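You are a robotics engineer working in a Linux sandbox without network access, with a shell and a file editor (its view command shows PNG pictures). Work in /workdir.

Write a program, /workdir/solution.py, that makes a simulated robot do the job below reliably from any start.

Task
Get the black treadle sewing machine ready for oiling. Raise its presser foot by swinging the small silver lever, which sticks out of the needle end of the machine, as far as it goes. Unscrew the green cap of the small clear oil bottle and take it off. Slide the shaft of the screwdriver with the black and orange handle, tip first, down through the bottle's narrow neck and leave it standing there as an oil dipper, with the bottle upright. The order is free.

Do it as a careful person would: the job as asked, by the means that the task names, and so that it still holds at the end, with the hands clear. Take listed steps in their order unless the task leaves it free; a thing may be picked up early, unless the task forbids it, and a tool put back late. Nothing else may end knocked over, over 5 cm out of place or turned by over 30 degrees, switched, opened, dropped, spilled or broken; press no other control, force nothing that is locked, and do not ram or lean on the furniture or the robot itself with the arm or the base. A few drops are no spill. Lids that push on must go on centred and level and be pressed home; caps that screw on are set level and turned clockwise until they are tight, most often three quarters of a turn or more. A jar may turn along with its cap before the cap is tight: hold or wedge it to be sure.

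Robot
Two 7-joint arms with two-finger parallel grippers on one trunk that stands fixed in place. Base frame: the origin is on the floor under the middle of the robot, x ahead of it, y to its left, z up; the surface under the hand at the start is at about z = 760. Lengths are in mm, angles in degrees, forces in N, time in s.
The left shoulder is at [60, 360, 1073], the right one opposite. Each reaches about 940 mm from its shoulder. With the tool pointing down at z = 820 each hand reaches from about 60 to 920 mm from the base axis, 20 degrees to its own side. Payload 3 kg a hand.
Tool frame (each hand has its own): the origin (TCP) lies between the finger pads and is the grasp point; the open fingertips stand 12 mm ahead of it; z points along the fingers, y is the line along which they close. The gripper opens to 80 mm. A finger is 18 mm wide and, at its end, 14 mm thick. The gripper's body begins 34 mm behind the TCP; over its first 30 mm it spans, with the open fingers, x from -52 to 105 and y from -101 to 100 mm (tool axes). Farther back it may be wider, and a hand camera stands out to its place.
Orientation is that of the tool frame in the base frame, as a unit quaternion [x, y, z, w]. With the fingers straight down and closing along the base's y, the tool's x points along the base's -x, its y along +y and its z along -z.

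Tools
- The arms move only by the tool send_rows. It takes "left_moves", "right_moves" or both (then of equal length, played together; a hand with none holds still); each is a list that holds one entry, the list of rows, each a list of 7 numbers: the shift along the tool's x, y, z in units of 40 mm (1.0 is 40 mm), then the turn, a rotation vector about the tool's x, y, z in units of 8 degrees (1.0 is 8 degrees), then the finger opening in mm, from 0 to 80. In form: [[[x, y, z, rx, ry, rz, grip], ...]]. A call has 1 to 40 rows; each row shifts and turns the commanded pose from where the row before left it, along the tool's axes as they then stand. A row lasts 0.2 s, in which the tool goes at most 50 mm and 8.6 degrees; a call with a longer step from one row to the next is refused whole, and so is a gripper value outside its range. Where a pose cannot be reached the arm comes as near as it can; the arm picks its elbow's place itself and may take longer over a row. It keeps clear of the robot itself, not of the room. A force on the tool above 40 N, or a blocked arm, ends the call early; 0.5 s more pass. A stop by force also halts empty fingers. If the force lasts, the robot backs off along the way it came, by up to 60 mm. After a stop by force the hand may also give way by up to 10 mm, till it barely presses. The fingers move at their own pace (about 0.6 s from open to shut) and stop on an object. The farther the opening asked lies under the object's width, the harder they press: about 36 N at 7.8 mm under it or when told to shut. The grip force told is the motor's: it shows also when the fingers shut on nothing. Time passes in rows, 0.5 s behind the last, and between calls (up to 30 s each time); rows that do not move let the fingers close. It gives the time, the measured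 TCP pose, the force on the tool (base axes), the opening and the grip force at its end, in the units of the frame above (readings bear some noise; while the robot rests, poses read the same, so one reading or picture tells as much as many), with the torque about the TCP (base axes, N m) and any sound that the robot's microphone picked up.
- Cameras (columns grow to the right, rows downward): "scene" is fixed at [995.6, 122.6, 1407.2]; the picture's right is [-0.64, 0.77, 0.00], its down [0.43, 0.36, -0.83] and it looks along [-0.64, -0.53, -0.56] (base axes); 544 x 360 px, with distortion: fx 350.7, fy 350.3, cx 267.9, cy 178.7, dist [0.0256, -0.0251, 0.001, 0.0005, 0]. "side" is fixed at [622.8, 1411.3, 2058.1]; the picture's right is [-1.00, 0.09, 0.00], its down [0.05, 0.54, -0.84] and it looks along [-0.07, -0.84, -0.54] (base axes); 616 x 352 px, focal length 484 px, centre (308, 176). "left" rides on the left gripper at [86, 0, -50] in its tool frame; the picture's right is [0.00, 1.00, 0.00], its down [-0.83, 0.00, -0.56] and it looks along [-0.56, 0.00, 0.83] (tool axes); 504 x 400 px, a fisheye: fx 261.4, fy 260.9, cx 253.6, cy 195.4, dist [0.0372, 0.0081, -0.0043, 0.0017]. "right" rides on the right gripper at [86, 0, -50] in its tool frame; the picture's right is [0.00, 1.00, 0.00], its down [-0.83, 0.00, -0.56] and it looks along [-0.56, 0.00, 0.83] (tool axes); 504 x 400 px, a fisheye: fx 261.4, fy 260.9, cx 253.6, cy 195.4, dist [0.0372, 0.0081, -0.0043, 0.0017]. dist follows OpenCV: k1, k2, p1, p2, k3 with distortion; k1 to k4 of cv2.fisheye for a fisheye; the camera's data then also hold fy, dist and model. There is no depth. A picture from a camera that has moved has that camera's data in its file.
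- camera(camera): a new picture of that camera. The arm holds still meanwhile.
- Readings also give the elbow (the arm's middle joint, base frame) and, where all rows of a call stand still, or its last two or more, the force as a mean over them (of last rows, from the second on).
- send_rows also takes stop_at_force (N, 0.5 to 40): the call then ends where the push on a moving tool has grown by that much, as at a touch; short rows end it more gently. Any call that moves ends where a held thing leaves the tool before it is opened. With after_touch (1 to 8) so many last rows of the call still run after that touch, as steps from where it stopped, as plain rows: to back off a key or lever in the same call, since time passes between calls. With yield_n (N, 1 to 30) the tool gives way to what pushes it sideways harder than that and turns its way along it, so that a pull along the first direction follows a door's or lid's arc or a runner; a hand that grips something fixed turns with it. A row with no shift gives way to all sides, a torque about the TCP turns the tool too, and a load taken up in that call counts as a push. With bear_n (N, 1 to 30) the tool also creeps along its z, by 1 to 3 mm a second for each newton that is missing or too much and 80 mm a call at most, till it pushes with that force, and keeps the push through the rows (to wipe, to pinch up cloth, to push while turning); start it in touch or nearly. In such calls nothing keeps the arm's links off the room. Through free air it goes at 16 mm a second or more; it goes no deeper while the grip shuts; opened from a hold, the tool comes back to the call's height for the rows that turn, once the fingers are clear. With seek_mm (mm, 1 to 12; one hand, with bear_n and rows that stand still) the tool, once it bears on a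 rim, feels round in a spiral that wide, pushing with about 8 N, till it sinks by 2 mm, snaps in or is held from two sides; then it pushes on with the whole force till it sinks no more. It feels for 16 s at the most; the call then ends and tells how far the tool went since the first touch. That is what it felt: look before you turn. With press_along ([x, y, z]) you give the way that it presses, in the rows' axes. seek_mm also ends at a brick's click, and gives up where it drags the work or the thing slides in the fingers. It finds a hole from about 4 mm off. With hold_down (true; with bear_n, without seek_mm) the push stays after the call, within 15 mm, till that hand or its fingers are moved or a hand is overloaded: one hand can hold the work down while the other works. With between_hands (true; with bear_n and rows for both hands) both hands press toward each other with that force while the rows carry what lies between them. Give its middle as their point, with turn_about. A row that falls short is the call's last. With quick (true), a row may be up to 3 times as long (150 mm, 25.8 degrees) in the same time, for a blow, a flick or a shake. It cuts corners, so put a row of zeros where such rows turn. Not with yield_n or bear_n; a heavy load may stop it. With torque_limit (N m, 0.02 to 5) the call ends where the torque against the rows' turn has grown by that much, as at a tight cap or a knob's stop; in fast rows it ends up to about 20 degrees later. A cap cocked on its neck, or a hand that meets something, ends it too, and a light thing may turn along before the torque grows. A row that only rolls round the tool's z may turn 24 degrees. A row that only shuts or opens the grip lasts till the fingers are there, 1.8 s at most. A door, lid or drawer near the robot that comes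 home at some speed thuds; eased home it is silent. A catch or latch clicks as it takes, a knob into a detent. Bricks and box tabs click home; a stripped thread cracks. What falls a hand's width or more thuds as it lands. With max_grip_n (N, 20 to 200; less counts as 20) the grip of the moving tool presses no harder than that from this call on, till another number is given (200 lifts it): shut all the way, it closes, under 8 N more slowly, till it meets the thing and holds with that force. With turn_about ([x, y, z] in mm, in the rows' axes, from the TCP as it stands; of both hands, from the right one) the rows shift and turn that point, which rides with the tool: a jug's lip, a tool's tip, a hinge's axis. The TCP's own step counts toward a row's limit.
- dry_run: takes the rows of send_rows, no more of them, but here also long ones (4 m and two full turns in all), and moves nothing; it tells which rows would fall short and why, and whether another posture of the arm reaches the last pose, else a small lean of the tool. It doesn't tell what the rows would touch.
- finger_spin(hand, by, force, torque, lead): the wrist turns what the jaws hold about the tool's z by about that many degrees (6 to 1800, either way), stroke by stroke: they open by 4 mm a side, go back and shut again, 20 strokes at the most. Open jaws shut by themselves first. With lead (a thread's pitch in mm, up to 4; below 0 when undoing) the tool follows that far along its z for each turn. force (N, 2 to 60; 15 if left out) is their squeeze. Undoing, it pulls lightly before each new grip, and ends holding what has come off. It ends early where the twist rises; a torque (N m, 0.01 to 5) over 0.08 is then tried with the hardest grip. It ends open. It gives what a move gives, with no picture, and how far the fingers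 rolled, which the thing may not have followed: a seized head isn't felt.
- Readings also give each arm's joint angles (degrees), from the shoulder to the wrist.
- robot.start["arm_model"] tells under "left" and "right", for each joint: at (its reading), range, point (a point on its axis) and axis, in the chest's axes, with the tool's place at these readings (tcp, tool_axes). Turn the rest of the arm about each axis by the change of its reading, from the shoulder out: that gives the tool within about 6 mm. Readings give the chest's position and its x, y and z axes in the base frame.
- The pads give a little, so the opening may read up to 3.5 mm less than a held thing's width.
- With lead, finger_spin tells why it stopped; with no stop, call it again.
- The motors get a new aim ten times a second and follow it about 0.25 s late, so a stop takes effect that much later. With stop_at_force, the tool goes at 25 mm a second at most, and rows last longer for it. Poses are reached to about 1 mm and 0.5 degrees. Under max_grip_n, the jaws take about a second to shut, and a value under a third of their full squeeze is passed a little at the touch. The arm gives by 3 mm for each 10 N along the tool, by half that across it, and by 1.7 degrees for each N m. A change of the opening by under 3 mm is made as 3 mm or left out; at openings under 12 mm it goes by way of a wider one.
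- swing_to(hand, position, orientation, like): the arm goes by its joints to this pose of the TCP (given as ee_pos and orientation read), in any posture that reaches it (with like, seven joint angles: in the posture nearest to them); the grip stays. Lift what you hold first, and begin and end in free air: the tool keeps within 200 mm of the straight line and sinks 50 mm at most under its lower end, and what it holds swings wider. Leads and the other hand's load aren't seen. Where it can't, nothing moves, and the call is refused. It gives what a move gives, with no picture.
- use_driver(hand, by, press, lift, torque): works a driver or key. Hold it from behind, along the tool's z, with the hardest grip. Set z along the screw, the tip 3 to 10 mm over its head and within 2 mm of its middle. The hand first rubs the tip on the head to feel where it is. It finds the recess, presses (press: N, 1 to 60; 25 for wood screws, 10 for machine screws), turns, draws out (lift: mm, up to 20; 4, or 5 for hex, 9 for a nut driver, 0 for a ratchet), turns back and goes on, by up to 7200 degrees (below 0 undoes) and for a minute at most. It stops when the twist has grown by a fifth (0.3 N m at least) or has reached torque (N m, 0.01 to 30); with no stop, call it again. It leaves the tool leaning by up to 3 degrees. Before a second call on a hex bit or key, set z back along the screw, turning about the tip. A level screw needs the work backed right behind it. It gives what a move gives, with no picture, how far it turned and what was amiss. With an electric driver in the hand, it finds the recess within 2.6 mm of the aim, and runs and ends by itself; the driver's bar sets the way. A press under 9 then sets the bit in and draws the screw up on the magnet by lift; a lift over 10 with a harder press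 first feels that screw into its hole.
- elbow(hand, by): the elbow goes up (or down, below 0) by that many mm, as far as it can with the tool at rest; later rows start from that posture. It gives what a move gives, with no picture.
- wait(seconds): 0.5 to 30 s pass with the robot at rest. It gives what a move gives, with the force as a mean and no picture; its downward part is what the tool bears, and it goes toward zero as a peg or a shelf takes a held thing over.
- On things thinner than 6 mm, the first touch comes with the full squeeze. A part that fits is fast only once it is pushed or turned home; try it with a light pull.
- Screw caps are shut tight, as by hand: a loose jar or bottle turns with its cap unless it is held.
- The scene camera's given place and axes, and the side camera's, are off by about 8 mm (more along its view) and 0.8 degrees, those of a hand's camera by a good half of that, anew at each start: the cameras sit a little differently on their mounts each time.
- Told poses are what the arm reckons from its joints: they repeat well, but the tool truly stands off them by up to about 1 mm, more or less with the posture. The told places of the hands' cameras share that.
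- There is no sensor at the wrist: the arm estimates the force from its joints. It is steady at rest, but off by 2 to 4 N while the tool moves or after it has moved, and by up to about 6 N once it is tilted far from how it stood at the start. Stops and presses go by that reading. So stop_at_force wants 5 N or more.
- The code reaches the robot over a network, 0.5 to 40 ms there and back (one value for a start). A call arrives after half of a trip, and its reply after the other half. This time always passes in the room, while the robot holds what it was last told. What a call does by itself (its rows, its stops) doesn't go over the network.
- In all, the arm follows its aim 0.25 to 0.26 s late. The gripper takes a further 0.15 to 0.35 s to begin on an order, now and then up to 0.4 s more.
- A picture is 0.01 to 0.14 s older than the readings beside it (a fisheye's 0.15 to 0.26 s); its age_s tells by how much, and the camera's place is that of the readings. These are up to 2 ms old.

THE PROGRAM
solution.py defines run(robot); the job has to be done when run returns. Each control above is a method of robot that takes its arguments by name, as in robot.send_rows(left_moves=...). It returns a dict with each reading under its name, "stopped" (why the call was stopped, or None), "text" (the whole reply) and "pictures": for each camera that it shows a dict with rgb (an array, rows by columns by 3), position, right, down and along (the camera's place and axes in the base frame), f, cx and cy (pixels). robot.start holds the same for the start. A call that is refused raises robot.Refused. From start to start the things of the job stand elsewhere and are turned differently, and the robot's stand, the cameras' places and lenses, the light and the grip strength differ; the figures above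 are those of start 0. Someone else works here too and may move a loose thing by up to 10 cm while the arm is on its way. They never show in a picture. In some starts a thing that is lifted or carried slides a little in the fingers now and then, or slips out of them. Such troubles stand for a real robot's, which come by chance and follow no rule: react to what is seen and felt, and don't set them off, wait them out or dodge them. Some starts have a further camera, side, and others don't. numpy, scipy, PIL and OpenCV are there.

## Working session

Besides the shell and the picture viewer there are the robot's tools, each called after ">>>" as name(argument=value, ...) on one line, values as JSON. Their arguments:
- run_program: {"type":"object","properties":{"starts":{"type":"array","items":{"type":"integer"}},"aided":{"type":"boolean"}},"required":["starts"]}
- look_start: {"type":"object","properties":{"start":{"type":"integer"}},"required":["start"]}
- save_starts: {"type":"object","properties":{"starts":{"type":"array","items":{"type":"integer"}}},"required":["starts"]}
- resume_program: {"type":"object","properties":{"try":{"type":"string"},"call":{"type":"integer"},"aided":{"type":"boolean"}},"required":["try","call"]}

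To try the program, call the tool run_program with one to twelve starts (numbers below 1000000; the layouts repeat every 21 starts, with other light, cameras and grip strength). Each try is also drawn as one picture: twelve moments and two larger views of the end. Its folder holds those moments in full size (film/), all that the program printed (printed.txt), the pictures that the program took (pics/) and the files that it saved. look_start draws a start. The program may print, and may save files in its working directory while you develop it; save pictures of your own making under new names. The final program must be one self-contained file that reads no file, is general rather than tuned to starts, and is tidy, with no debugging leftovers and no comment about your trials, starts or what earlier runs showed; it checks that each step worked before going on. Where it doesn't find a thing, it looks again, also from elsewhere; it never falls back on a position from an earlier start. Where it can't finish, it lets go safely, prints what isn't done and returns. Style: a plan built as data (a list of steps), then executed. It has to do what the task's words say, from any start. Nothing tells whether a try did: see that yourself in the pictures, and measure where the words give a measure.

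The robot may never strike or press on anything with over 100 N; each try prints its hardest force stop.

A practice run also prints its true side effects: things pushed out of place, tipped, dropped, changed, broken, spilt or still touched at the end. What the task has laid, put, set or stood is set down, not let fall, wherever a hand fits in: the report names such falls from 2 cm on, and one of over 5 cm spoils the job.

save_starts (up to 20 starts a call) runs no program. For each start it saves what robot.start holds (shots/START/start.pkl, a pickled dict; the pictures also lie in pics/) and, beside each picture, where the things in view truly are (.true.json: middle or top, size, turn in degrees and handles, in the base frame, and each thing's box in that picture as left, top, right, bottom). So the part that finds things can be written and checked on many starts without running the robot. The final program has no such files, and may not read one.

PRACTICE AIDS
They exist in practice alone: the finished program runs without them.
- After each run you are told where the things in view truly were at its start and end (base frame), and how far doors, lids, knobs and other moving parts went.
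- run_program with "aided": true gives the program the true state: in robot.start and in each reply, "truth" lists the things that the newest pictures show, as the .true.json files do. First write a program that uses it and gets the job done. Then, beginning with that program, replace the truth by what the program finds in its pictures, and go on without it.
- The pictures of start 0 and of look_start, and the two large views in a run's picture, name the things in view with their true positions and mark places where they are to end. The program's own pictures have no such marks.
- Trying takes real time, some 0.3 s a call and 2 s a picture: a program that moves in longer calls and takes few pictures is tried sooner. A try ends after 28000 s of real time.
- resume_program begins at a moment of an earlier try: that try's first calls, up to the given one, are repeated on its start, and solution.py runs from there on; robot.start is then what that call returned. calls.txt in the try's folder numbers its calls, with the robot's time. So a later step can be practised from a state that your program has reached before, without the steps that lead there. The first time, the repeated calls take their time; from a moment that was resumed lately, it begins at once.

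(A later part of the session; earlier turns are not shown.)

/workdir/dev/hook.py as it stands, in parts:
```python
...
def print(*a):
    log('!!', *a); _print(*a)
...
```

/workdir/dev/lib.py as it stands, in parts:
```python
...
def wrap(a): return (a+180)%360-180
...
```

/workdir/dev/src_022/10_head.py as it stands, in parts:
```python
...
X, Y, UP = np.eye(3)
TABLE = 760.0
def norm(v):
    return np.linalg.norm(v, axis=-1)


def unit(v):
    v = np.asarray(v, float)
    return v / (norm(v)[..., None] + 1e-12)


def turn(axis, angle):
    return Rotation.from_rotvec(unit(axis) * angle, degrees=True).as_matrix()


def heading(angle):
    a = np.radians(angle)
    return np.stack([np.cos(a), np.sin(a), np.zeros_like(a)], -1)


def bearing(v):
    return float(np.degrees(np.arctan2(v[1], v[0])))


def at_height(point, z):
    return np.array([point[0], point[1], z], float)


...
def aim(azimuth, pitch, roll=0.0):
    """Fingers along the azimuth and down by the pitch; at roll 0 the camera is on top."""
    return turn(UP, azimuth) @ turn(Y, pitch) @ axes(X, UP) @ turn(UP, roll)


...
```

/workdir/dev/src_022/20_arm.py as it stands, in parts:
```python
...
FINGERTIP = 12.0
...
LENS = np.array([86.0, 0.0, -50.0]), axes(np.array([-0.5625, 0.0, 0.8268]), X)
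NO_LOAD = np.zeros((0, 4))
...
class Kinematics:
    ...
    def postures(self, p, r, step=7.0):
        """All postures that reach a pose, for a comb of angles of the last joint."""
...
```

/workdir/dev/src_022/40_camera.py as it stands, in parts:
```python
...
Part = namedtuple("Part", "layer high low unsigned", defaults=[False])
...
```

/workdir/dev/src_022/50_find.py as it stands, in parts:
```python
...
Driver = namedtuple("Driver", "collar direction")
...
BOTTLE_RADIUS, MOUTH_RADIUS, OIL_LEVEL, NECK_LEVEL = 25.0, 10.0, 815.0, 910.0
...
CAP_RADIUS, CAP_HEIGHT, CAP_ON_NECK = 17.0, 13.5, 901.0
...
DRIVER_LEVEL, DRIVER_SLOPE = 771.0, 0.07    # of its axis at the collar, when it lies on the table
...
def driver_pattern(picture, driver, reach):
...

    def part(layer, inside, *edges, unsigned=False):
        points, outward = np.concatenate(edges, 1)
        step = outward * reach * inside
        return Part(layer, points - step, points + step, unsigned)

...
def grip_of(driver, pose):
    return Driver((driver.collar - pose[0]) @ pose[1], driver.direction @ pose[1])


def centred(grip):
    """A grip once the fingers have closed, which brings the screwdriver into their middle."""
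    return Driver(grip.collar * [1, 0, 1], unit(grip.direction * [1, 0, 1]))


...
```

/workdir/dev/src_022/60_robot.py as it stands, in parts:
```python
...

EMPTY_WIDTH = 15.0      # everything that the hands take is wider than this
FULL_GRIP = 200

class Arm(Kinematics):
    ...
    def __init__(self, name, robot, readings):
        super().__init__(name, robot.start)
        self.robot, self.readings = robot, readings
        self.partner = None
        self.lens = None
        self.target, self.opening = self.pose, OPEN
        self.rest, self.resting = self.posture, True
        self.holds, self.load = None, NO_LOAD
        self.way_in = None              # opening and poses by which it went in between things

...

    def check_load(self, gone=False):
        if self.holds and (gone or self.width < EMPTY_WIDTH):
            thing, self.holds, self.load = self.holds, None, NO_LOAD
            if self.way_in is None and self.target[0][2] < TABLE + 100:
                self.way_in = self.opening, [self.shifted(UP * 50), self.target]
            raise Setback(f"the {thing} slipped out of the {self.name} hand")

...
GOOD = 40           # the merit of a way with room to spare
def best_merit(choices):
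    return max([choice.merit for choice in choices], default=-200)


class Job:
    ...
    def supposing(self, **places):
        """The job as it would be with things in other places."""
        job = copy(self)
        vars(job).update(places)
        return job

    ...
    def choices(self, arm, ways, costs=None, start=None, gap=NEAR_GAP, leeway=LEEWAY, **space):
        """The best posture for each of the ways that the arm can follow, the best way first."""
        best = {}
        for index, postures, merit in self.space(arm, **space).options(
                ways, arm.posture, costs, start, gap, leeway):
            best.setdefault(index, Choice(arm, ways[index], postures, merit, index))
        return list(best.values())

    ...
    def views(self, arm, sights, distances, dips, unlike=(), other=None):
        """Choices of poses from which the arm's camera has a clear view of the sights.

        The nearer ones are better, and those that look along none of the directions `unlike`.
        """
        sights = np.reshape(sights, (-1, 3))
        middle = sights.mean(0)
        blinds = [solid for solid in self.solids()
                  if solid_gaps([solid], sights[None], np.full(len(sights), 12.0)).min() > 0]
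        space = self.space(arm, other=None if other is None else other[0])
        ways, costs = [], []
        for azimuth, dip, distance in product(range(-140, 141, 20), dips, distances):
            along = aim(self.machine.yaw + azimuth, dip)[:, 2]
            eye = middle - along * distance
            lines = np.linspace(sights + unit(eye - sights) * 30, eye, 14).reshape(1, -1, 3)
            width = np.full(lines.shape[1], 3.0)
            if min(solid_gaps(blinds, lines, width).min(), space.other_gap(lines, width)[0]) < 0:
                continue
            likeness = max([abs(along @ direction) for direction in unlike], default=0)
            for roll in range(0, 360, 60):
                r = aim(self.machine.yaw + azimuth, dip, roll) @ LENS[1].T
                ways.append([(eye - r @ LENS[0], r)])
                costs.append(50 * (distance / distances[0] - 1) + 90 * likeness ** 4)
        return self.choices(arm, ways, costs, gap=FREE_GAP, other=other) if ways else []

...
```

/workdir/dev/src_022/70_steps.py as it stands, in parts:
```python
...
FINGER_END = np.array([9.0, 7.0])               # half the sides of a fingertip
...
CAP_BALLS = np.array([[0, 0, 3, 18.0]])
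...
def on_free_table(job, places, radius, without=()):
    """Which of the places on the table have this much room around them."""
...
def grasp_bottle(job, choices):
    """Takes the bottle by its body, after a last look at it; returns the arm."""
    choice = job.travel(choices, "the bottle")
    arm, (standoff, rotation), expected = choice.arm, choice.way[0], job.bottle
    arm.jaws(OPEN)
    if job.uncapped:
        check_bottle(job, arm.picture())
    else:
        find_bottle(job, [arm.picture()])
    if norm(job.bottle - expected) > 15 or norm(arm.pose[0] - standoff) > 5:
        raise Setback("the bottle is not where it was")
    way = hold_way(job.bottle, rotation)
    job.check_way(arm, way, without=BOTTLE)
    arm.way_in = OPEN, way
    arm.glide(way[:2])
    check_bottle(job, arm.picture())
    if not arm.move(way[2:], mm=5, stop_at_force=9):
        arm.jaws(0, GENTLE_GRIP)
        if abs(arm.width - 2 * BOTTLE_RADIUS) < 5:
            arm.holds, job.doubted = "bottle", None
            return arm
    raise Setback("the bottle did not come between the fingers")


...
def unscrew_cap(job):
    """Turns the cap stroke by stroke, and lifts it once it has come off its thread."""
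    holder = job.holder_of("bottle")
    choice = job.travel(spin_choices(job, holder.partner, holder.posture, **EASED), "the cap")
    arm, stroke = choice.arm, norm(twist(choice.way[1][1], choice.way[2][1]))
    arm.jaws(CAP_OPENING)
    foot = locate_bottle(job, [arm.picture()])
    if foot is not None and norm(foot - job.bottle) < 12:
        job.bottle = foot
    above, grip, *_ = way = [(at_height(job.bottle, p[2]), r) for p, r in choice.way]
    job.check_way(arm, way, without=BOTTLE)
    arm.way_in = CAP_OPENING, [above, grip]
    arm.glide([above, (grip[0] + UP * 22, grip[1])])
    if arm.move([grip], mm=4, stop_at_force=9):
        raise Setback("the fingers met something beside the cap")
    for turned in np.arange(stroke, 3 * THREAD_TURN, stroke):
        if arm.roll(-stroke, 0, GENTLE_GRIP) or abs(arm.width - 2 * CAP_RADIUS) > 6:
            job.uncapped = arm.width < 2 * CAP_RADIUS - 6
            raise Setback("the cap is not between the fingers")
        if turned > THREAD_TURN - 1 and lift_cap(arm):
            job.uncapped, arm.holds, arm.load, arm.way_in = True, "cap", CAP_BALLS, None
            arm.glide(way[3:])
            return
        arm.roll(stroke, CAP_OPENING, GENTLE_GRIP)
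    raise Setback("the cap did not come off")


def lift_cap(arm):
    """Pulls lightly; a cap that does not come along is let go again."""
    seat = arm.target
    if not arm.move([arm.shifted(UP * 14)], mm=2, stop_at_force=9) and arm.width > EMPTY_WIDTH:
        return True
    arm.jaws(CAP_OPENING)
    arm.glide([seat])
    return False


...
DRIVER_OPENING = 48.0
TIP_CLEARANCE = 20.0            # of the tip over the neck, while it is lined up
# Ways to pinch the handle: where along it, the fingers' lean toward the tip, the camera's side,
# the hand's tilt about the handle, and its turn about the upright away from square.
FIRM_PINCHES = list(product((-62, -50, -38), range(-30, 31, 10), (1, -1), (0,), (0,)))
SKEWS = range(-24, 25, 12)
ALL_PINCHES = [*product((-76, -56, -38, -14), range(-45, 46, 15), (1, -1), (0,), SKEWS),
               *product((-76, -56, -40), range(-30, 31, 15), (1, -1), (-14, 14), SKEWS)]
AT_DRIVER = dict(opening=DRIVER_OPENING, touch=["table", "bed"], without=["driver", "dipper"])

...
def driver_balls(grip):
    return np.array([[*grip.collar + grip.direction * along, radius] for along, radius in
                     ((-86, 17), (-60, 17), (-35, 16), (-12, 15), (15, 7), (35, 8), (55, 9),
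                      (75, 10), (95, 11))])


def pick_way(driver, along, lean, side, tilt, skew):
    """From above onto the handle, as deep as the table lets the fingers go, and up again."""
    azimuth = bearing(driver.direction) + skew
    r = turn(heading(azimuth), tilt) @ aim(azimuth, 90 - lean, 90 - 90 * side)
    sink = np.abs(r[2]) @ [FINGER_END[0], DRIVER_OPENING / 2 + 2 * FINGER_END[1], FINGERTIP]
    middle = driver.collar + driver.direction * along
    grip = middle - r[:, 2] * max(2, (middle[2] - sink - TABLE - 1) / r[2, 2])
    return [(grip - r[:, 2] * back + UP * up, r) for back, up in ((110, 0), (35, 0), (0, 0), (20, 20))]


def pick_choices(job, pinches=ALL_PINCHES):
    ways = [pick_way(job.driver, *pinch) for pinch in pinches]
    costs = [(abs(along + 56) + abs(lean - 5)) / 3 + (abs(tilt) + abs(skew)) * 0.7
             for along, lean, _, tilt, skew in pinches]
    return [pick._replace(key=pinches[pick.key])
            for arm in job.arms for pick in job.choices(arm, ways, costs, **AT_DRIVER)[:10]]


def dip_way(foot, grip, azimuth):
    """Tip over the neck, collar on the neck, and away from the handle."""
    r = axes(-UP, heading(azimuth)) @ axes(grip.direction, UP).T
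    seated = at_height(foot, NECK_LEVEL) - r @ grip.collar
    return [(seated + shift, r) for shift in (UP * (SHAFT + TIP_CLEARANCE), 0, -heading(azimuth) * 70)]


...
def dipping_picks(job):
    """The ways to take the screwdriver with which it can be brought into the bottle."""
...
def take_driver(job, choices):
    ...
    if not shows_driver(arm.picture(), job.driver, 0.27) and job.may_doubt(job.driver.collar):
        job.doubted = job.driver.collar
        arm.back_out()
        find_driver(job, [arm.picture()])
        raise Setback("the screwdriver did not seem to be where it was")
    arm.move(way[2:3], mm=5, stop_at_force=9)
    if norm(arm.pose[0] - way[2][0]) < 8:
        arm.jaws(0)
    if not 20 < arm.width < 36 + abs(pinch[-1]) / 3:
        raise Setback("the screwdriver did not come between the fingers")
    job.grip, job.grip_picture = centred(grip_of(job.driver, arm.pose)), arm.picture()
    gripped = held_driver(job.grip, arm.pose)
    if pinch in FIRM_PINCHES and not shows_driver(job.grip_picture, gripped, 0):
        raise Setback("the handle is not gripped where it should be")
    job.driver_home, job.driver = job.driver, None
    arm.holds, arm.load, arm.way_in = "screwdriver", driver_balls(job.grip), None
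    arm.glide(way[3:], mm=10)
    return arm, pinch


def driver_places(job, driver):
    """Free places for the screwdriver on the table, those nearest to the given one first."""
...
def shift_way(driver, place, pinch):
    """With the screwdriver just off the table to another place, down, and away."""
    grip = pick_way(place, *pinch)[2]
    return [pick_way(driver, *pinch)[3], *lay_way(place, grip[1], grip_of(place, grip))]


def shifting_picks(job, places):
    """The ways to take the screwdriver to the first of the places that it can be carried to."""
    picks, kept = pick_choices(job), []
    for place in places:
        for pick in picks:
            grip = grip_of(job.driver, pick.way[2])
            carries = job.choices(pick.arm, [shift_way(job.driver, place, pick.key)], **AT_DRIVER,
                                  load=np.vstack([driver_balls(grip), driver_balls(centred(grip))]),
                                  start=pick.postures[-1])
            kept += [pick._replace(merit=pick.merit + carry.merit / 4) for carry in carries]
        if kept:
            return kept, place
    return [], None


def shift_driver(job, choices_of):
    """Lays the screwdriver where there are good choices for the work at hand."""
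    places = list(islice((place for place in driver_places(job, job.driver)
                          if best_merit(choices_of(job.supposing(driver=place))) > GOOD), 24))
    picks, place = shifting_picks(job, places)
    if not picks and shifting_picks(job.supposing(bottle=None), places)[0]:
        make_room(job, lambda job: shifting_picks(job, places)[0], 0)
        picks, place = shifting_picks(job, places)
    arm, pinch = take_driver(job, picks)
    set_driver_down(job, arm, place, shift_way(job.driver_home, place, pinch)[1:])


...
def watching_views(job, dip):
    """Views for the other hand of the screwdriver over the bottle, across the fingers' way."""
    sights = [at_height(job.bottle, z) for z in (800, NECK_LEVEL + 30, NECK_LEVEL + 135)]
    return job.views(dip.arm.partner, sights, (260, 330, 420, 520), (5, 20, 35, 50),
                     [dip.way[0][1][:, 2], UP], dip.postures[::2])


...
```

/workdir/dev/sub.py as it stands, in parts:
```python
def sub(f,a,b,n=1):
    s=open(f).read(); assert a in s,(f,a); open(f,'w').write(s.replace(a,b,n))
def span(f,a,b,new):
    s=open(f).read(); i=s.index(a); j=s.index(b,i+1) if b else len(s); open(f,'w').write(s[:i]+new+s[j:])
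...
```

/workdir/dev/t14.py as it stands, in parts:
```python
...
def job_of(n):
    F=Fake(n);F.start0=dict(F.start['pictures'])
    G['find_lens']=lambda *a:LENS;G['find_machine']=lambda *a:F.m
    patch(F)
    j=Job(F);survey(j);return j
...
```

```bash
cd /workdir; cat dev/sub.py; cat dev/t14.py | head -40; cat dev/fake.py; cat dev/fk.sh
```

```text
def sub(f,a,b,n=1):
    s=open(f).read(); assert a in s,(f,a); open(f,'w').write(s.replace(a,b,n))
def span(f,a,b,new):
    s=open(f).read(); i=s.index(a); j=s.index(b,i+1) if b else len(s); open(f,'w').write(s[:i]+new+s[j:])
H='src/10_head.py';A='src/20_arm.py';L='src/30_plan.py';C='src/40_camera.py';F='src/50_find.py';R='src/60_robot.py';S='src/70_steps.py';P='src/80_run.py'
from fake import *
def job_of(n):
    F=Fake(n);F.start0=dict(F.start['pictures'])
    G['find_lens']=lambda *a:LENS;G['find_machine']=lambda *a:F.m
    patch(F)
    j=Job(F);survey(j);return j
def why(j,ways,par,top=4,**sp):
    S=j.space(j.arms[0],**sp);p,r=subdivide(ways,25,12);res=[]
    for i in range(len(ways)):
        g=np.where(S.free_pairs,np.inf,solid_gaps(S.solids,carried(S.hand,p[i],r[i]),S.hand[:,3]));t,b,k=np.unravel_index(g.argmin(),g.shape)
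        res.append((g.min(),i,S.solids[k].name,S.hand[b],t))
    res.sort(key=lambda x:-x[0])
    print('  hand-free',sum(x[0]>4 for x in res),'arms',[len(j.choices(a,ways,**sp)) for a in j.arms])
    for g,i,n,b,t in res[:top]: print('   ',round(float(g),1),par[i],n,b,t)
if __name__=='__main__':
  for n in range(21):
    j=job_of(n)
    par=list(product(range(-120,31,10),range(10,81,10),range(0,360,15)));ways=[lever_way(j.machine,aim(j.machine.yaw+a,p,r)) for a,p,r in par]
    C=[j.choices(a,ways,opening=0,touch=['lever']) for a in j.arms]
    print(n,[len(c) for c in C],[(par[c[0].index],int(c[0].merit)) for c in C if c])
    if min(map(len,C))==0 and n in (1,3): why(j,ways,par,opening=0,touch=['lever'])
"""kinematic stand-in"""
import lib
from lib import *
G=lib.__dict__
class Refused(Exception): pass
class Fake:
    Refused=Refused
    def __init__(s,n):
        s.start=start_of(n);s.T=truth_of(n);s.K={h:Kinematics(h,s.start) for h in ('left','right')};s.q={h:np.array(s.start[h+'_joint angles']) for h in s.K}
        s.cmd={h:pose_in(s.start,h) for h in s.K};s.w={h:80. for h in s.K};s.calls=0;s.pics=0;s.hold={h:None for h in s.K}
        o,yaw=machine_of(s.T['treadle machine foot lever']);s.m=Machine(at_height(o,0),yaw);s.b=at_height(s.T['hair oil bottle']['centre'],TABLE)
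        D=s.T['cross screwdriver'];s.d=Driver(at_height(D['centre'],DRIVER_LEVEL),unit(heading(D['yaw'])-UP*DRIVER_SLOPE));s.log=[];s.path=0;s.d0=s.d;s.c=None;s.slips=eval(os.environ.get('SLIPS','{}'))
    def rep(s,stopped=None):
        s.calls+=1;r={'stopped':stopped,'text':''}
        for h,K in s.K.items():
            (p,),(R,)=K.tool(s.q[h][None]);r[h+'_ee_pos']=p;r[h+'_orientation']=Rotation.from_matrix(R).as_quat();r[h+'_joint angles']=s.q[h];r[h+'_width']=s.w[h];r[h+'_wrist_force']=[0,0,0]
        return r
    def jaw(s,h,w):
        p,R=s.cmd[h]
        if w>0: s.w[h]=w;s.hold[h]=None;return
        if s.hold[h]: return
        s.w[h]=0
        if norm(p-at_height(s.b,820))<12: s.w[h]=49.5;s.hold[h]=('b',s.b-p)
        elif norm(p-at_height(s.b,912))<8: s.w[h]=33;s.hold[h]=('c',)
        else:
            a=(p-s.d.collar)@s.d.direction
            if norm(p-s.d.collar-a*s.d.direction)<12: s.w[h]=31 if a<0 else 5;s.hold[h]=('d',grip_of(s.d,(p,R)))
    def go(s,h,p,R):
        s.cmd[h]=(p,R);K=s.K[h]
        s.q[h]=np.clip(K.follow(s.q[h][None],p[None],R[None])[0],K.limits[:,0],K.limits[:,1])
        if s.hold[h] and s.hold[h][0]=='b': s.b=at_height(p+s.hold[h][1],TABLE)
        if s.hold[h] and s.hold[h][0]=='d': s.d=held_driver(s.hold[h][1],(p,R))
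    def slip(s,h):
        if s.hold[h] and s.hold[h][0] in s.slips and s.cmd[h][0][2]>(925 if s.hold[h][0]=='c' else 830):
            s.slips[s.hold[h][0]]-=1
            if s.slips[s.hold[h][0]]==0:
                if s.hold[h][0]=='d': s.d=Driver(s.d0.collar+[8,12,0],turn(UP,15)@s.d0.direction)
                else: s.c=at_height(s.cmd[h][0],TABLE)
                s.hold[h]=None;s.w[h]=0;return True
    def send_rows(s,left_moves=None,right_moves=None,**k):
        h='left' if left_moves else 'right';rows=(left_moves or right_moves)[0];assert len(rows)<=40
        for r in np.array(rows):
            assert norm(r[:3])*40<=50 and norm(r[3:6])*8<=(8.6 if np.abs(r[:5]).max()>0 else 24)
            if s.slip(h): return s.rep('the held thing left the tool')
            s.jaw(h,r[6]);p,R=s.cmd[h];s.go(h,p+R@r[:3]*40,R@Rotation.from_rotvec(r[3:6]*8,degrees=True).as_matrix())
            if k.get('stop_at_force') and s.hold[h] and s.hold[h][0]=='d' and norm(s.d.collar-at_height(s.b,909))<3: return s.rep('force')
            if k.get('stop_at_force') and min(norm(lever_pose(s.m,R,f,51)[0]-s.cmd[h][0]) for f in (1,-1))<2.5: return s.rep('force')
        return s.rep()
    def swing_to(s,hand,position,orientation,like):
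        s.path+=np.abs(s.q[hand]-like).max();s.q[hand]=np.array(like);s.go(hand,np.array(position),Rotation.from_quat(orientation).as_matrix());return s.rep()
    def wait(s,seconds): return s.rep()
    def camera(s,camera): s.pics+=1;return {**s.rep(),'pictures':{camera:s.start0[camera]}}
    def finger_spin(s,hand,by,**k):
        for i in range(10):
            p,R=s.cmd[hand];s.go(hand,p,R@turn(UP,by/10))
        return s.rep()
def patch(F):
    G['find_cap']=lambda p,m,level=901:(F.b+UP*141 if F.c is None else None) if level>800 else F.c;G['find_open_bottle']=lambda *a:F.b;G['find_lying_driver']=lambda *a:F.d;G['find_held_driver']=lambda *a:F.d;G['shows_driver']=lambda *a:True;G['slide_between']=lambda *a:0;G['find_dipper']=lambda *a:F.d if F.d.collar[2]>900 else None;G['find_neck']=lambda *a:F.b+UP*150
def trial(n,verbose=False):
    F=Fake(n);F.start0=dict(F.start['pictures'])
    G['find_lens']=lambda *a:LENS;G['find_machine']=lambda *a:F.m
    patch(F)
    o=[]
    if not hasattr(Job,'t0'): Job.t0=Job.travel
    def travel(job,choices,purpose):
        c=Job.t0(job,choices,purpose)
        if 'view' not in purpose or verbose: o.append(f"{purpose[4:9]}:{c.arm.name[0]}{c.merit:.0f}{'>' if c.lead else '/'}{len(choices)}")
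        return c
    Job.travel=travel
    b0=G['bring_over_neck']
    def b(job,arm):
        r=b0(job,arm);o.append('W' if len(r[1])>0 else 'BLIND');
        if len(r[1])>0:
            e=arm.partner.pose;v=at_height(job.bottle,950)-e[0]-e[1]@LENS[0];o.append(f"d{norm(v):.0f},a{abs(wrap(bearing(v)-r[0])):.0f},p{-np.degrees(np.arcsin(unit(v)[2])):.0f}")
        return r
    G['bring_over_neck']=b
    t=time.time();run(F);print(n,*o,'calls',F.calls,'pics',F.pics,'deg',int(F.path),'t',round(time.time()-t))
if __name__=='__main__':
    for n in sys.argv[1:]: trial(int(n))
export OMP_NUM_THREADS=1 OPENBLAS_NUM_THREADS=1; cd /workdir
printf '%s\n' "$@" | xargs -P2 -I{} sh -c 'python3 dev/fake.py {} > /tmp/fk{} 2>&1'
for n in "$@"; do grep -v 'ready for oiling' /tmp/fk$n | uniq -c | sed 's/^ *1 //' | tail -8; done
```

```bash
cd /workdir; cat > /tmp/e.py <<'EOF'
exec(open('dev/sub.py').read())
# what is held is known by its width
sub(R,'''EMPTY_WIDTH = 15.0      # everything that the hands take is wider than this
FULL_GRIP''','''FULL_GRIP''')
sub(R,'''        self.holds, self.load = None, NO_LOAD
        self.way_in = None  ''','''        self.holds, self.load, self.held_width = None, NO_LOAD, 0.0
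        self.way_in = None  ''')
sub(R,'''    def check_load(self, gone=False):
        if self.holds and (gone or self.width < EMPTY_WIDTH):''','''    def take(self, thing, load=NO_LOAD):
        self.holds, self.load, self.held_width = thing, load, self.width

    def check_load(self, gone=False):
        if self.holds and (gone or self.width < self.held_width / 2):''')
sub(S,'''            arm.holds, job.doubted = "bottle", None
''','''            arm.take("bottle")
            job.doubted = None
''')
sub(S,'''            job.uncapped, arm.holds, arm.load, arm.way_in = True, "cap", CAP_BALLS, None
''','''            arm.take("cap", CAP_BALLS)
            job.uncapped, arm.way_in = True, None
''')
sub(S,'arm.width > EMPTY_WIDTH','arm.width > CAP_RADIUS')
sub(S,'''    job.driver_home, job.driver = job.driver, None
    arm.holds, arm.load, arm.way_in = "screwdriver", driver_balls(job.grip), None
''','''    arm.take("screwdriver", driver_balls(job.grip))
    job.driver_home, job.driver, arm.way_in = job.driver, None, None
''')
# shaft pinches
sub(S,'''ALL_PINCHES = [*product((-76, -56, -38, -14), range''','''ALL_PINCHES = [*product((-76, -56, -38, -14, 25, 55), range''')
sub(S,'''# Ways to pinch the handle: where along it, the fingers' lean toward the tip, the camera's side,
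# the hand's tilt about the handle, and its turn about the upright away from square.''','''# Ways to pinch the screwdriver: how far from the collar, the fingers' lean toward the tip, the
# camera's side, the hand's tilt about the handle, and its turn about the upright away from square.''')
sub(S,'''    if not 20 < arm.width < 36 + abs(pinch[-1]) / 3:
''','''    least, most = (2, 12) if pinch[0] > 0 else (20, 36)
    if not least < arm.width < most + abs(pinch[-1]) / 3:
''')
sub(S,'"""From above onto the handle, as deep','"""From above onto the screwdriver, as deep')
# framing
sub(R,'''        The nearer ones are better, and those that look along none of the directions `unlike`.
''','''        Better are the nearer ones, those that show all sights in the part of the picture over the
        fingers, and those that look along none of the directions `unlike`.
''')
sub(R,'''            for roll in range(0, 360, 60):
                r = aim(self.machine.yaw + azimuth, dip, roll) @ LENS[1].T
                ways.append([(eye - r @ LENS[0], r)])
                costs.append(50 * (distance / distances[0] - 1) + 90 * likeness ** 4)
''','''            for roll in range(0, 360, 45):
                lens = aim(self.machine.yaw + azimuth, dip, roll)
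                lowest = max(unit(sights - eye) @ -lens[:, 0])
                ways.append([(eye - lens @ LENS[1].T @ LENS[0], lens @ LENS[1].T)])
                costs.append(50 * (distance / distances[0] - 1) + 90 * likeness ** 4
                             + 200 * max(lowest - 0.25, 0))
''')
sub(S,'''for z in (800, NECK_LEVEL + 30, NECK_LEVEL + 135)]''','''for z in (800, 940, 1045)]''') if False else None
sub(F,'def part(layer, inside, *edges, unsigned=False):','def part(layer, inside, *edges):')
sub(F,'return Part(layer, points - step, points + step, unsigned)','return Part(layer, points - step, points + step)')
EOF
python3 /tmp/e.py; cat src/20_arm.py | sed -n 1,60p
```

```text
# ---------------------------------------------------------------------------------------------
# The arms: kinematics and a body made of balls
# ---------------------------------------------------------------------------------------------

# From joint to joint with all angles at zero; the joints turn about z and y by turns.
LINKS = np.array([[0, 0, 0], [0, 0, 0], [0, 0, 316], [82.5, 0, 0], [-82.5, 0, 384], [0, 0, 0],
                  [-88, 0, 107], [0, 0, 100]], float)
# link, x, y, z, radius
ARM_BALLS = np.array([
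    [1, 0, 0, 140, 62], [2, 0, 0, -90, 62], [2, 40, 20, -35, 60], [2, 82, 55, 0, 58],
    [3, 0, -55, 0, 58], [3, -45, -20, 35, 60], [3, -82, 0, 75, 60],
    [4, 0, 0, -250, 60], [4, 0, 20, -200, 55], [4, 0, 60, -155, 45], [4, 0, 80, -105, 42],
    [4, 0, 85, -55, 46], [4, 0, 80, 0, 55], [4, 0, 25, 0, 57],
    [5, 0, 0, 0, 56], [5, -45, 0, -15, 50], [5, -88, 0, -38, 48], [5, -88, 0, 5, 46],
    [5, -88, 0, 45, 46]], float)
# x, y, z, radius in the tool's frame: palm, back of the hand, wrist, camera, box opposite it
HAND_BALLS = np.array(
    [[0, y, -56, 23] for y in (-80, -48, -16, 16, 48, 80)]
    + [[0, y, -45, 14] for y in (-90, 90)] + [[0, y, -78, 32] for y in (-72, -36, 0, 36, 72)]
    + [[0, 0, -125, 46], [0, 65, -122, 28], [0, -65, -122, 28]]
    + [[93, 0, -62, 22], [58, 0, -80, 13], [-39, 0, -52, 16], [-39, 0, -68, 16]], float)
FINGERTIP = 12.0
OPEN = 80.0
LENS = np.array([86.0, 0.0, -50.0]), axes(np.array([-0.5625, 0.0, 0.8268]), X)
NO_LOAD = np.zeros((0, 4))


def finger_balls(opening):
    return np.array([[0, side * (opening / 2 + y), z, r] for side in (-1, 1)
                     for y, z, r in ((7, 2, 11), (13, -14, 12), (15, -28, 13))], float)


def about_y(a):
    c, s, o = np.cos(a), np.sin(a), np.zeros_like(a)
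    return np.stack([c, o, s, o, o + 1, o, -s, o, c], -1).reshape(a.shape + (3, 3))


def about_z(a):
    c, s, o = np.cos(a), np.sin(a), np.zeros_like(a)
    return np.stack([c, -s, o, s, c, o, o, o, o + 1], -1).reshape(a.shape + (3, 3))


class Kinematics:
    """One arm's model. Postures q are arrays of shape (n, 7)."""

    def __init__(self, name, start):
        model = start["arm_model"][name]
        self.name = name
        self.limits = np.array(model["range"], float)
        self.shoulder = np.array(start["chest position"], float) + model["point"][0]
        self.sign = np.where(np.arange(7) % 2, 1.0, np.sign(model["axis"][0][2]))

    def links(self, q):
        """Origins and axes of the seven links and of the tool."""
        a = np.radians(q * self.sign)
        p, r = np.tile(self.shoulder, (len(q), 1)), np.tile(np.eye(3), (len(q), 1, 1))
        origins, frames = [], []
        for j, link in enumerate(LINKS):
```

```bash
cd /workdir; cat > /tmp/e.py <<'EOF'
exec(open('dev/sub.py').read())
sub(R,'''                costs.append(50 * (distance / distances[0] - 1) + 90 * likeness ** 4
                             + 200 * max(lowest - 0.25, 0))
''','''                costs.append(50 * (distance / distances[0] - 1) + 90 * likeness ** 4 + 120 * lowest)
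''')
sub(R,'''        Better are the nearer ones, those that show all sights in the part of the picture over the
        fingers, and those that look along none of the directions `unlike`.
''','''        Better are the nearer ones, those that look along none of the directions `unlike`, and
        those that show no sight low in the picture, where the fingers are.
''')
sub('dev/fake.py','''o.append(f"d{norm(v):.0f}''','''o.append(f"roll{np.degrees(np.arccos((e[1]@LENS[1])[2,0]/np.cos(np.arcsin((e[1]@LENS[1])[2,2])))):.0f},d{norm(v):.0f}''')
EOF
python3 /tmp/e.py; time sh dev/fk.sh $(seq 0 20)
```

```text
0 lever:r73/289 bottl:l68/12 cap:r46/4 ace f:r75>121 screw:r89/10 bottl:r105>4 W roll90,d259,a55,p0 calls 125 pics 17 deg 1401 t 13
1 lever:l56/18 bottl:r70/15 cap:l61/8 ace f:l67>18 screw:l63/1 bottl:l110>3 W roll90,d259,a85,p0 calls 116 pics 17 deg 1116 t 13
2 lever:r63/272 bottl:l80/16 cap:r61/8 ace f:r52>8 screw:l92/17 bottl:l113>2 W roll90,d259,a85,p0 calls 109 pics 17 deg 972 t 15
3 bottl:r52/27 lever:r43/12 bottl:r85/30 cap:l57/8 ace f:l92>32 screw:l85/18 bottl:l115>5 W roll90,d248,a80,p31 calls 128 pics 19 deg 1091 t 19
4 lever:r67/476 bottl:l63/8 cap:r46/4 ace f:r51>26 screw:l90/18 bottl:l97>2 W roll90,d314,a110,p47 calls 108 pics 17 deg 1007 t 14
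5 lever:l64/339 bottl:r84/24 cap:l56/10 ace f:l89>228 screw:r92/20 bottl:r120>8 W roll90,d259,a90,p0 calls 108 pics 17 deg 1139 t 24
6 lever:r68/449 bottl:r52/13 bottl:l75/13 cap:r55/4 ace f:r67>48 bottl:r51/12 screw:r86/10 bottl:r100>3 W roll90,d259,a70,p0 calls 156 pics 24 deg 1475 t 25
7 lever:r64/798 bottl:l64/6 cap:r48/2 ace f:r44/3 screw:l95/20 bottl:l116>3 W roll90,d259,a70,p0 calls 114 pics 17 deg 1214 t 18
8 lever:r64/676 bottl:l81/15 cap:r60/8 ace f:r67>80 screw:r90/18 bottl:r108>5 W roll90,d259,a70,p0 calls 118 pics 17 deg 1342 t 17
9 lever:l64/305 bottl:r83/20 cap:l59/8 ace f:l88>129 screw:l38/1 bottl:l87/6 W roll90,d253,a95,p15 calls 115 pics 17 deg 1292 t 16
10 lever:r51/46 bottl:l75/13 cap:r61/8 ace f:r74>23 screw:l91/17 bottl:l100>3 W roll90,d248,a80,p31 calls 113 pics 17 deg 1026 t 11
11 lever:l62/801 bottl:r56/11 bottl:l76/9 cap:r61/8 ace f:r74>44 bottl:r55/9 screw:r93/20 bottl:r109>6 W roll90,d259,a70,p0 calls 157 pics 24 deg 1654 t 21
12 lever:r67/351 bottl:l73/14 cap:r51/4 ace f:r79>144 screw:r31/3 bottl:r42>2 W roll90,d323,a70,p16 calls 121 pics 17 deg 1592 t 11
13 lever:l33/13 bottl:l87/46 cap:r60/8 ace f:r93>58 screw:l37/5 screw:l60/7 bottl:l106>3 W roll90,d259,a75,p0 calls 129 pics 20 deg 975 t 39
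14 lever:r64/809 bottl:l73/10 cap:r52/2 ace f:r84>64 screw:r88/20 bottl:r100>3 W roll90,d329,a55,p1 calls 118 pics 17 deg 1249 t 17
15 lever:l67/604 bottl:l74/15 cap:r48/2 ace f:r51/11 screw:l93/10 bottl:l118>4 W roll90,d253,a90,p15 calls 103 pics 17 deg 909 t 17
16 lever:r63/448 bottl:l83/18 cap:r62/8 ace f:r61>25 screw:l44/4 bottl:l85/6 W roll90,d259,a70,p0 calls 116 pics 17 deg 1257 t 16
17 lever:l68/146 bottl:r75/12 cap:l62/4 ace f:l91>152 screw:l85/10 bottl:l113>5 W roll90,d259,a100,p0 calls 110 pics 17 deg 1040 t 15
18 lever:r64/597 bottl:l61/5 cap:r54/2 ace f:r50>10 screw:l92/20 bottl:l111>3 W roll90,d259,a75,p0 calls 109 pics 17 deg 1044 t 15
19 lever:r58/118 bottl:r62/6 cap:l48/4 ace f:l89>36 screw:l91/20 bottl:l113>6 W roll90,d259,a65,p0 calls 120 pics 17 deg 1299 t 17
20 lever:l67/337 bottl:r90/37 cap:l62/8 ace f:l78>113 screw:l92/9 bottl:l114>3 W roll90,d253,a115,p15 calls 109 pics 17 deg 973 t 17
real	3m15.599s
user	5m33.496s
sys	0m36.670s
```

```bash
cd /workdir; cat > dev/t53.py <<'EOF'
"""can a fallen screwdriver be taken again?"""
from t14 import *
def landed(n,seed):
    j=job_of(n);rng=np.random.default_rng(seed*100+n);d0=j.driver;j.uncapped=True
    for arm in j.arms: arm.resting=False
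    if seed==54:
        j.driver=Driver(np.array([734,-369,DRIVER_LEVEL]),unit(heading(89)-UP*DRIVER_SLOPE));return j
    for _ in range(500):
        c=d0.collar+(at_height(j.bottle,DRIVER_LEVEL)-d0.collar)*rng.uniform(0,.7)+heading(rng.uniform(0,360))*rng.uniform(20,130)
        d=Driver(c,turn(UP,rng.normal()*50)@d0.direction)
        u=(d.collar+np.outer((-85,-50,-15,20,55,90),d.direction))*[1,1,0]+UP*TABLE
        if on_free_table(j,u[:3],8,['driver']).all() and on_free_table(j,u[3:],2,['driver']).all(): j.driver=d;return j
def test(n,seed):
    j=landed(n,seed);t=time.time()
    R=turn(UP,j.machine.yaw);loc=lambda p:((p-j.machine.origin)@R)[:2].round()
    head=f"{n} {seed} b{loc(j.bottle)} d{loc(j.driver.collar)} {round(wrap(bearing(j.driver.direction)-j.machine.yaw))}"
    if dipping_picks(j): return print('direct',head,flush=True)
    places=list(islice((p for p in driver_places(j,j.driver) if best_merit(dipping_picks(j.supposing(driver=p)))>GOOD),24))
    picks,place=shifting_picks(j,places)
    if picks:
        b=max(picks,key=lambda c:c.merit);return print('shift',head,b.key,int(b.merit),'t',round(time.time()-t),flush=True)
    nb=shifting_picks(j.supposing(bottle=None),places)[0]
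    print('room ' if nb else 'FAIL ',head,'places',len(places),'picks',len(pick_choices(j)),'shoulders',[int(norm((j.driver.collar-j.driver.direction*50-a.shoulder)[:2])) for a in j.arms],'t',round(time.time()-t),flush=True)
if __name__=='__main__':
    for a in sys.argv[1:]: test(*map(int,a.split(':')))
EOF
cd dev; export OMP_NUM_THREADS=1 OPENBLAS_NUM_THREADS=1; (python3 t53.py 12:54 $(for n in $(seq 0 20); do echo $n:1; done) > /tmp/o1 2>&1 &) ; timeout 570 python3 t53.py $(for n in $(seq 0 20); do echo $n:2; done) > /tmp/o2 2>&1; sleep 5; cat /tmp/o1 /tmp/o2
```

```text
Traceback (most recent call last):
  File "/workdir/dev/t53.py", line 25, in <module>
    for a in sys.argv[1:]: test(*map(int,a.split(':')))
                           ~~~~^^^^^^^^^^^^^^^^^^^^^^^^
  File "/workdir/dev/t53.py", line 14, in test
    j=landed(n,seed);t=time.time()
  File "/workdir/dev/t53.py", line 4, in landed
    j=job_of(n);rng=np.random.default_rng(seed*100+n);d0=j.driver;j.uncapped=True
  File "/workdir/dev/t14.py", line 3, in job_of
    F=Fake(n);F.start0=dict(F.start['pictures'])
  File "/workdir/dev/fake.py", line 9, in __init__
    s.start=start_of(n);s.T=truth_of(n);s.K={h:Kinematics(h,s.start) for h in ('left','right')};s.q={h:np.array(s.start[h+'_joint angles']) for h in s.K}
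            ~~~~~~~~^^^
  File "/workdir/dev/layouts.py", line 11, in start_of
    def start_of(s): return pickle.load(open(f'shots/{s}/start.pkl','rb'))
                                        ~~~~^^^^^^^^^^^^^^^^^^^^^^^^^^^^^
FileNotFoundError: [Errno 2] No such file or directory: 'shots/12/start.pkl'
Traceback (most recent call last):
  File "/workdir/dev/t53.py", line 25, in <module>
    for a in sys.argv[1:]: test(*map(int,a.split(':')))
                           ~~~~^^^^^^^^^^^^^^^^^^^^^^^^
  File "/workdir/dev/t53.py", line 14, in test
    j=landed(n,seed);t=time.time()
  File "/workdir/dev/t53.py", line 4, in landed
    j=job_of(n);rng=np.random.default_rng(seed*100+n);d0=j.driver;j.uncapped=True
  File "/workdir/dev/t14.py", line 3, in job_of
    F=Fake(n);F.start0=dict(F.start['pictures'])
  File "/workdir/dev/fake.py", line 9, in __init__
    s.start=start_of(n);s.T=truth_of(n);s.K={h:Kinematics(h,s.start) for h in ('left','right')};s.q={h:np.array(s.start[h+'_joint angles']) for h in s.K}
            ~~~~~~~~^^^
  File "/workdir/dev/layouts.py", line 11, in start_of
    def start_of(s): return pickle.load(open(f'shots/{s}/start.pkl','rb'))
                                        ~~~~^^^^^^^^^^^^^^^^^^^^^^^^^^^^^
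FileNotFoundError: [Errno 2] No such file or directory: 'shots/0/start.pkl'
```

```bash
cd /workdir; export OMP_NUM_THREADS=1 OPENBLAS_NUM_THREADS=1; (python3 dev/t53.py 12:54 $(for n in $(seq 0 20); do echo $n:1; done) > /tmp/o1 2>&1 &) ; timeout 560 python3 dev/t53.py $(for n in $(seq 0 20); do echo $n:2; done) > /tmp/o2 2>&1; sleep 15; cat /tmp/o1 /tmp/o2 | grep -v '^direct'; cat /tmp/o1 /tmp/o2 | grep -c '^direct'
```

```text
FAIL  12 54 b[-166.   64.] d[ -5. 213.] 134 places 24 picks 10 shoulders [1029, 675] t 28
shift 1 1 b[-143.  210.] d[-124.  357.] -171 (-56, 0, 1, -14, 0) 76 t 25
shift 2 1 b[-169.  119.] d[-149.  212.] 17 (-76, 30, -1, 0, -24) 59 t 45
shift 9 1 b[-227.  132.] d[-146.  109.] 62 (55, -45, -1, 0, 24) 1 t 21
room  0 2 b[-165.  109.] d[-154.  176.] 50 places 24 picks 10 shoulders [838, 421] t 35
shift 1 2 b[-143.  210.] d[-159.  295.] 161 (25, -15, 1, 0, 0) 60 t 21
room  4 2 b[-143.   24.] d[-105.   70.] -84 places 24 picks 10 shoulders [897, 533] t 38
room  8 2 b[-223.   20.] d[-181.    0.] 25 places 6 picks 0 shoulders [877, 549] t 11
shift 10 2 b[-146.  161.] d[-97. 221.] -156 (-40, -15, 1, 14, -24) 30 t 48
room  13 2 b[-182.  225.] d[ 38. 306.] 39 places 24 picks 2 shoulders [867, 842] t 42
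room  17 2 b[-140.  129.] d[-130.  173.] 25 places 24 picks 20 shoulders [573, 782] t 36
32
```

```bash
cd /workdir; cat > /tmp/e.py <<'EOF'
exec(open('dev/sub.py').read())
span(S,'# Ways to pinch the screwdriver','AT_DRIVER =','''# A way to pinch the screwdriver: how far from the collar, the fingers' lean toward the tip, the
# camera's side, the hand's tilt about the handle, its turn away from square, and how far it lifts.
Pinch = namedtuple("Pinch", "along lean side tilt skew lift")


def pinches(alongs, most_lean, step, tilts, skews, lift):
    leans = range(-most_lean, most_lean + 1, step)
    return [Pinch(*pinch, lift) for pinch in product(alongs, leans, (1, -1), tilts, skews)]


FIRM_PINCHES = pinches((-62, -50, -38), 30, 10, [0], [0], lift=40)
SHIFTING_PINCHES = (pinches((-76, -56, -38, -14, 25, 55), 45, 15, [0], range(-24, 25, 12), lift=14)
                    + pinches((-76, -56, -40), 30, 15, [-14, 14], range(-24, 25, 12), lift=14))
''')
span(S,'def pick_way(','def dip_way(','''def pick_way(driver, pinch):
    """From above onto the screwdriver, as deep as the table lets the fingers go, and up again."""
    azimuth = bearing(driver.direction) + pinch.skew
    r = turn(heading(azimuth), pinch.tilt) @ aim(azimuth, 90 - pinch.lean, 90 - 90 * pinch.side)
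    sink = np.abs(r[2]) @ [FINGER_END[0], DRIVER_OPENING / 2 + 2 * FINGER_END[1], FINGERTIP]
    middle = driver.collar + driver.direction * pinch.along
    grip = middle - r[:, 2] * max(2, (middle[2] - sink - TABLE - 1) / r[2, 2])
    return [(grip - r[:, 2] * back + UP * up, r)
            for back, up in ((110, 0), (35, 0), (0, 0), (pinch.lift / 2, pinch.lift / 2))]


def pick_choices(job, offered):
    ways = [pick_way(job.driver, pinch) for pinch in offered]
    costs = [(abs(along + 56) + abs(lean - 5)) / 3 + (abs(tilt) + abs(skew)) * 0.7
             for along, lean, _, tilt, skew, _ in offered]
    return [pick._replace(key=offered[pick.key])
            for arm in job.arms for pick in job.choices(arm, ways, costs, **AT_DRIVER)[:10]]


''')
sub(S,'pick_way(job.driver, *pinch)','pick_way(job.driver, pinch)')
sub(S,'pick_way(place, *pinch)','pick_way(place, pinch)')
sub(S,'pick_way(driver, *pinch)','pick_way(driver, pinch)')
sub(S,'pinch[0] > 0','pinch.along > 0')
sub(S,'abs(pinch[-1])','abs(pinch.skew)')
sub(S,'pick_choices(job), []','pick_choices(job, SHIFTING_PINCHES), []')
sub('dev/t53.py','pick_choices(j)','pick_choices(j,SHIFTING_PINCHES)')
sub('dev/t53.py','b.key,','tuple(b.key),')
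EOF
python3 /tmp/e.py; export OMP_NUM_THREADS=1 OPENBLAS_NUM_THREADS=1; (python3 dev/t53.py 12:54 1:1 2:1 9:1 0:2 1:2 > /tmp/o1 2>&1 &) ; timeout 560 python3 dev/t53.py 4:2 8:2 10:2 13:2 17:2 > /tmp/o2 2>&1; sleep 15; cat /tmp/o1 /tmp/o2
```

```text
shift 12 54 b[-166.   64.] d[ -5. 213.] 134 (55, -15, 1, 0, 0, 14) 38 t 26
shift 1 1 b[-143.  210.] d[-124.  357.] -171 (-56, 0, 1, -14, 0, 14) 76 t 26
shift 2 1 b[-169.  119.] d[-149.  212.] 17 (-76, 30, -1, 0, -24, 14) 59 t 46
shift 9 1 b[-227.  132.] d[-146.  109.] 62 (55, -45, -1, 0, 24, 14) 1 t 20
room  0 2 b[-165.  109.] d[-154.  176.] 50 places 24 picks 10 shoulders [838, 421] t 35
shift 1 2 b[-143.  210.] d[-159.  295.] 161 (25, -15, 1, 0, 0, 14) 59 t 22
FAIL  4 2 b[-143.   24.] d[-105.   70.] -84 places 24 picks 10 shoulders [897, 533] t 40
room  8 2 b[-223.   20.] d[-181.    0.] 25 places 6 picks 0 shoulders [877, 549] t 10
room  10 2 b[-146.  161.] d[-97. 221.] -156 places 24 picks 7 shoulders [839, 782] t 49
room  13 2 b[-182.  225.] d[ 38. 306.] 39 places 24 picks 2 shoulders [867, 842] t 41
room  17 2 b[-140.  129.] d[-130.  173.] 25 places 24 picks 20 shoulders [573, 782] t 36
```

```bash
cd /workdir; cat > /tmp/e.py <<'EOF'
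exec(open('dev/sub.py').read())
span(S,'Pinch = namedtuple','AT_DRIVER =','''Pinch = namedtuple("Pinch", "along lean side tilt skew lift", defaults=[40])


def pinches(alongs, most_lean, step, tilts, skews):
    leans = range(-most_lean, most_lean + 1, step)
    return [Pinch(*pinch) for pinch in product(alongs, leans, (1, -1), tilts, skews)]


FIRM_PINCHES = pinches((-62, -50, -38), 30, 10, [0], [0])
ALL_PINCHES = (pinches((-76, -56, -38, -14, 25, 55), 45, 15, [0], range(-24, 25, 12))
               + pinches((-76, -56, -40), 30, 15, [-14, 14], range(-24, 25, 12)))
''')
span(S,'def shifting_picks(','def shift_driver(','''def shifting_picks(job, places):
    """The ways to take the screwdriver to the first of the places that it can be carried to."""
    for lift in (40, 14):
        picks = pick_choices(job, [pinch._replace(lift=lift) for pinch in ALL_PINCHES])
        for place in places:
            kept = []
            for pick in picks:
                grip = grip_of(job.driver, pick.way[2])
                load = np.vstack([driver_balls(grip), driver_balls(centred(grip))])
                carries = job.choices(pick.arm, [shift_way(job.driver, place, pick.key)],
                                      start=pick.postures[-1], load=load, **AT_DRIVER)
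                kept += [pick._replace(merit=pick.merit + carry.merit / 4) for carry in carries]
            if kept:
                return kept, place
    return [], None


''')
sub('dev/t53.py','SHIFTING_PINCHES','ALL_PINCHES')
EOF
python3 /tmp/e.py; export OMP_NUM_THREADS=1 OPENBLAS_NUM_THREADS=1; (python3 dev/t53.py 12:54 $(for n in $(seq 0 20); do echo $n:3; done) > /tmp/o1 2>&1 &) ; timeout 560 python3 dev/t53.py 4:2 10:2 $(for n in $(seq 0 20); do echo $n:4; done) > /tmp/o2 2>&1; sleep 15; cat /tmp/o1 /tmp/o2 | grep -v '^direct'; cat /tmp/o1 /tmp/o2 | grep -c '^direct'
```

```text
shift 12 54 b[-166.   64.] d[ -5. 213.] 134 (55, -15, 1, 0, 0, 14) 38 t 28
shift 0 3 b[-165.  109.] d[-149.  173.] 123 (25, -15, 1, 0, 0, 40) 44 t 30
shift 3 3 b[-141.  220.] d[-114.  311.] 154 (-56, 0, 1, 14, 24, 40) 50 t 34
room  13 3 b[-182.  225.] d[-127.  282.] 20 places 24 picks 20 shoulders [722, 681] t 43
shift 20 3 b[-220.   94.] d[-194.  145.] 135 (55, -15, 1, 0, 0, 40) 44 t 21
room  4 2 b[-143.   24.] d[-105.   70.] -84 places 24 picks 10 shoulders [897, 533] t 42
shift 10 2 b[-146.  161.] d[-97. 221.] -156 (-40, -15, 1, 14, -24, 40) 30 t 50
shift 1 4 b[-143.  210.] d[-48. 365.] 166 (-56, 0, 1, -14, 0, 40) 81 t 24
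shift 9 4 b[-227.  132.] d[-95. 251.] -178 (-14, -15, 1, 0, 0, 40) 66 t 29
room  19 4 b[-162.  292.] d[-171.  226.] -68 places 24 picks 20 shoulders [704, 670] t 39
35
```

```bash
cd /workdir; tail -60 runs/020_start6/solution.py; sed -n 88,93p runs/022_start54/calls.txt | cut -c1-200; cat dev/build.sh; grep -E 'truth (L|C|B)' runs/022_start54/log.txt | tail -8
```

```text
import numpy as np, time
from scipy.spatial.transform import Rotation
def run(robot):
    S=dict(robot.start); R=Rotation.from_quat(S['right_orientation']).as_matrix(); T0=time.time()
    st={'o':0.0,'B':None}
    def note(tag,r):
        for t in r.get('truth') or []:
            if t['name']=='hair oil bottle': st['B']=t
        B=st['B']; print(tag,'t%.1f R%.0f'%(r['clock'],time.time()-T0),'z',r['right_ee_pos'][2],'w',r['right_width'],'Fz',r['right_wrist_force'][2],B and (B['centre'],B['yaw'],B['tilt']),flush=True)
    def jaw(o):
        st['o']=o; note('  jaw%g'%o,robot.send_rows(right_moves=[[[0]*6+[o]]*2],max_grip_n=30))
    def dz(d,n=3):
        note('  dz%g'%d,robot.send_rows(right_moves=[[[*(R.T@[0,0,d/n/40]).tolist(),0,0,0,st['o']]]*n]))
    def wait(s): note('  wait',robot.wait(seconds=s))
    def wobbles():
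        wait(1.5); y=st['B']['yaw']; wait(0.7); return st['B']['tilt']>=1
    def trigger():
        for k in range(4):
            if st['B']['tilt']>=1: return True
            print('trigger',k); jaw(0); dz(2+k,1); note('  tilt',robot.send_rows(right_moves=[[[0,0,0,0,0.2,0,0]]])); jaw(80)
            note('  back',robot.send_rows(right_moves=[[[0,0,0,0,-0.2,0,80]]])); dz(-2-k,1); wobbles()
        return st['B']['tilt']>=1
    print('A as is'); jaw(80); print(wobbles())
    def cage():
        jaw(54); wait(1.5); jaw(80)
    def press():
        jaw(0); dz(-2.5); jaw(54); wait(1); jaw(80); dz(2.5,1)
    def press_fast():
        jaw(0); dz(-2.5); jaw(80); dz(2.5,1)
    def regrip():
        jaw(0); jaw(54); wait(1); jaw(80)
    for f in (cage,press,regrip,press_fast,press,cage):
        if not trigger(): print('no wobble'); break
        print('TEST',f.__name__); f(); print('RESULT',f.__name__,wobbles())
        if time.time()-T0>2400: break
88 147.3 s camera
89 148.9 s send_rows
90 151.9 s send_rows
91 154.4 s swing_to
92 155.4 s wait
93 155.5 s camera
cd /workdir; cat src/*.py > solution.py
[ -n "$1" ] && sed "s/__TRUTH__/$1/" dev/hook.py >> solution.py
python3 -c "import ast;ast.parse(open('solution.py').read())"; wc -l solution.py
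      truth C [515.0, -361.0, 911.0] yaw -141.0 tilt 0  
      truth C [516.0, -359.0, 911.0] yaw -81.0 tilt 0  
      truth C [517.0, -358.0, 925.0] yaw -21.0 tilt 0  
      truth C [517.0, -358.0, 951.0] yaw -21.0 tilt 0  
      truth C [688.0, -165.0, 848.0] yaw -21.0 tilt 0  
      truth C [688.0, -165.0, 781.0] yaw -21.0 tilt 0  
      truth C [688.0, -166.0, 772.0] yaw -21.0 tilt 0  
      truth C [688.0, -166.0, 767.0] yaw -20.0 tilt 0  
```

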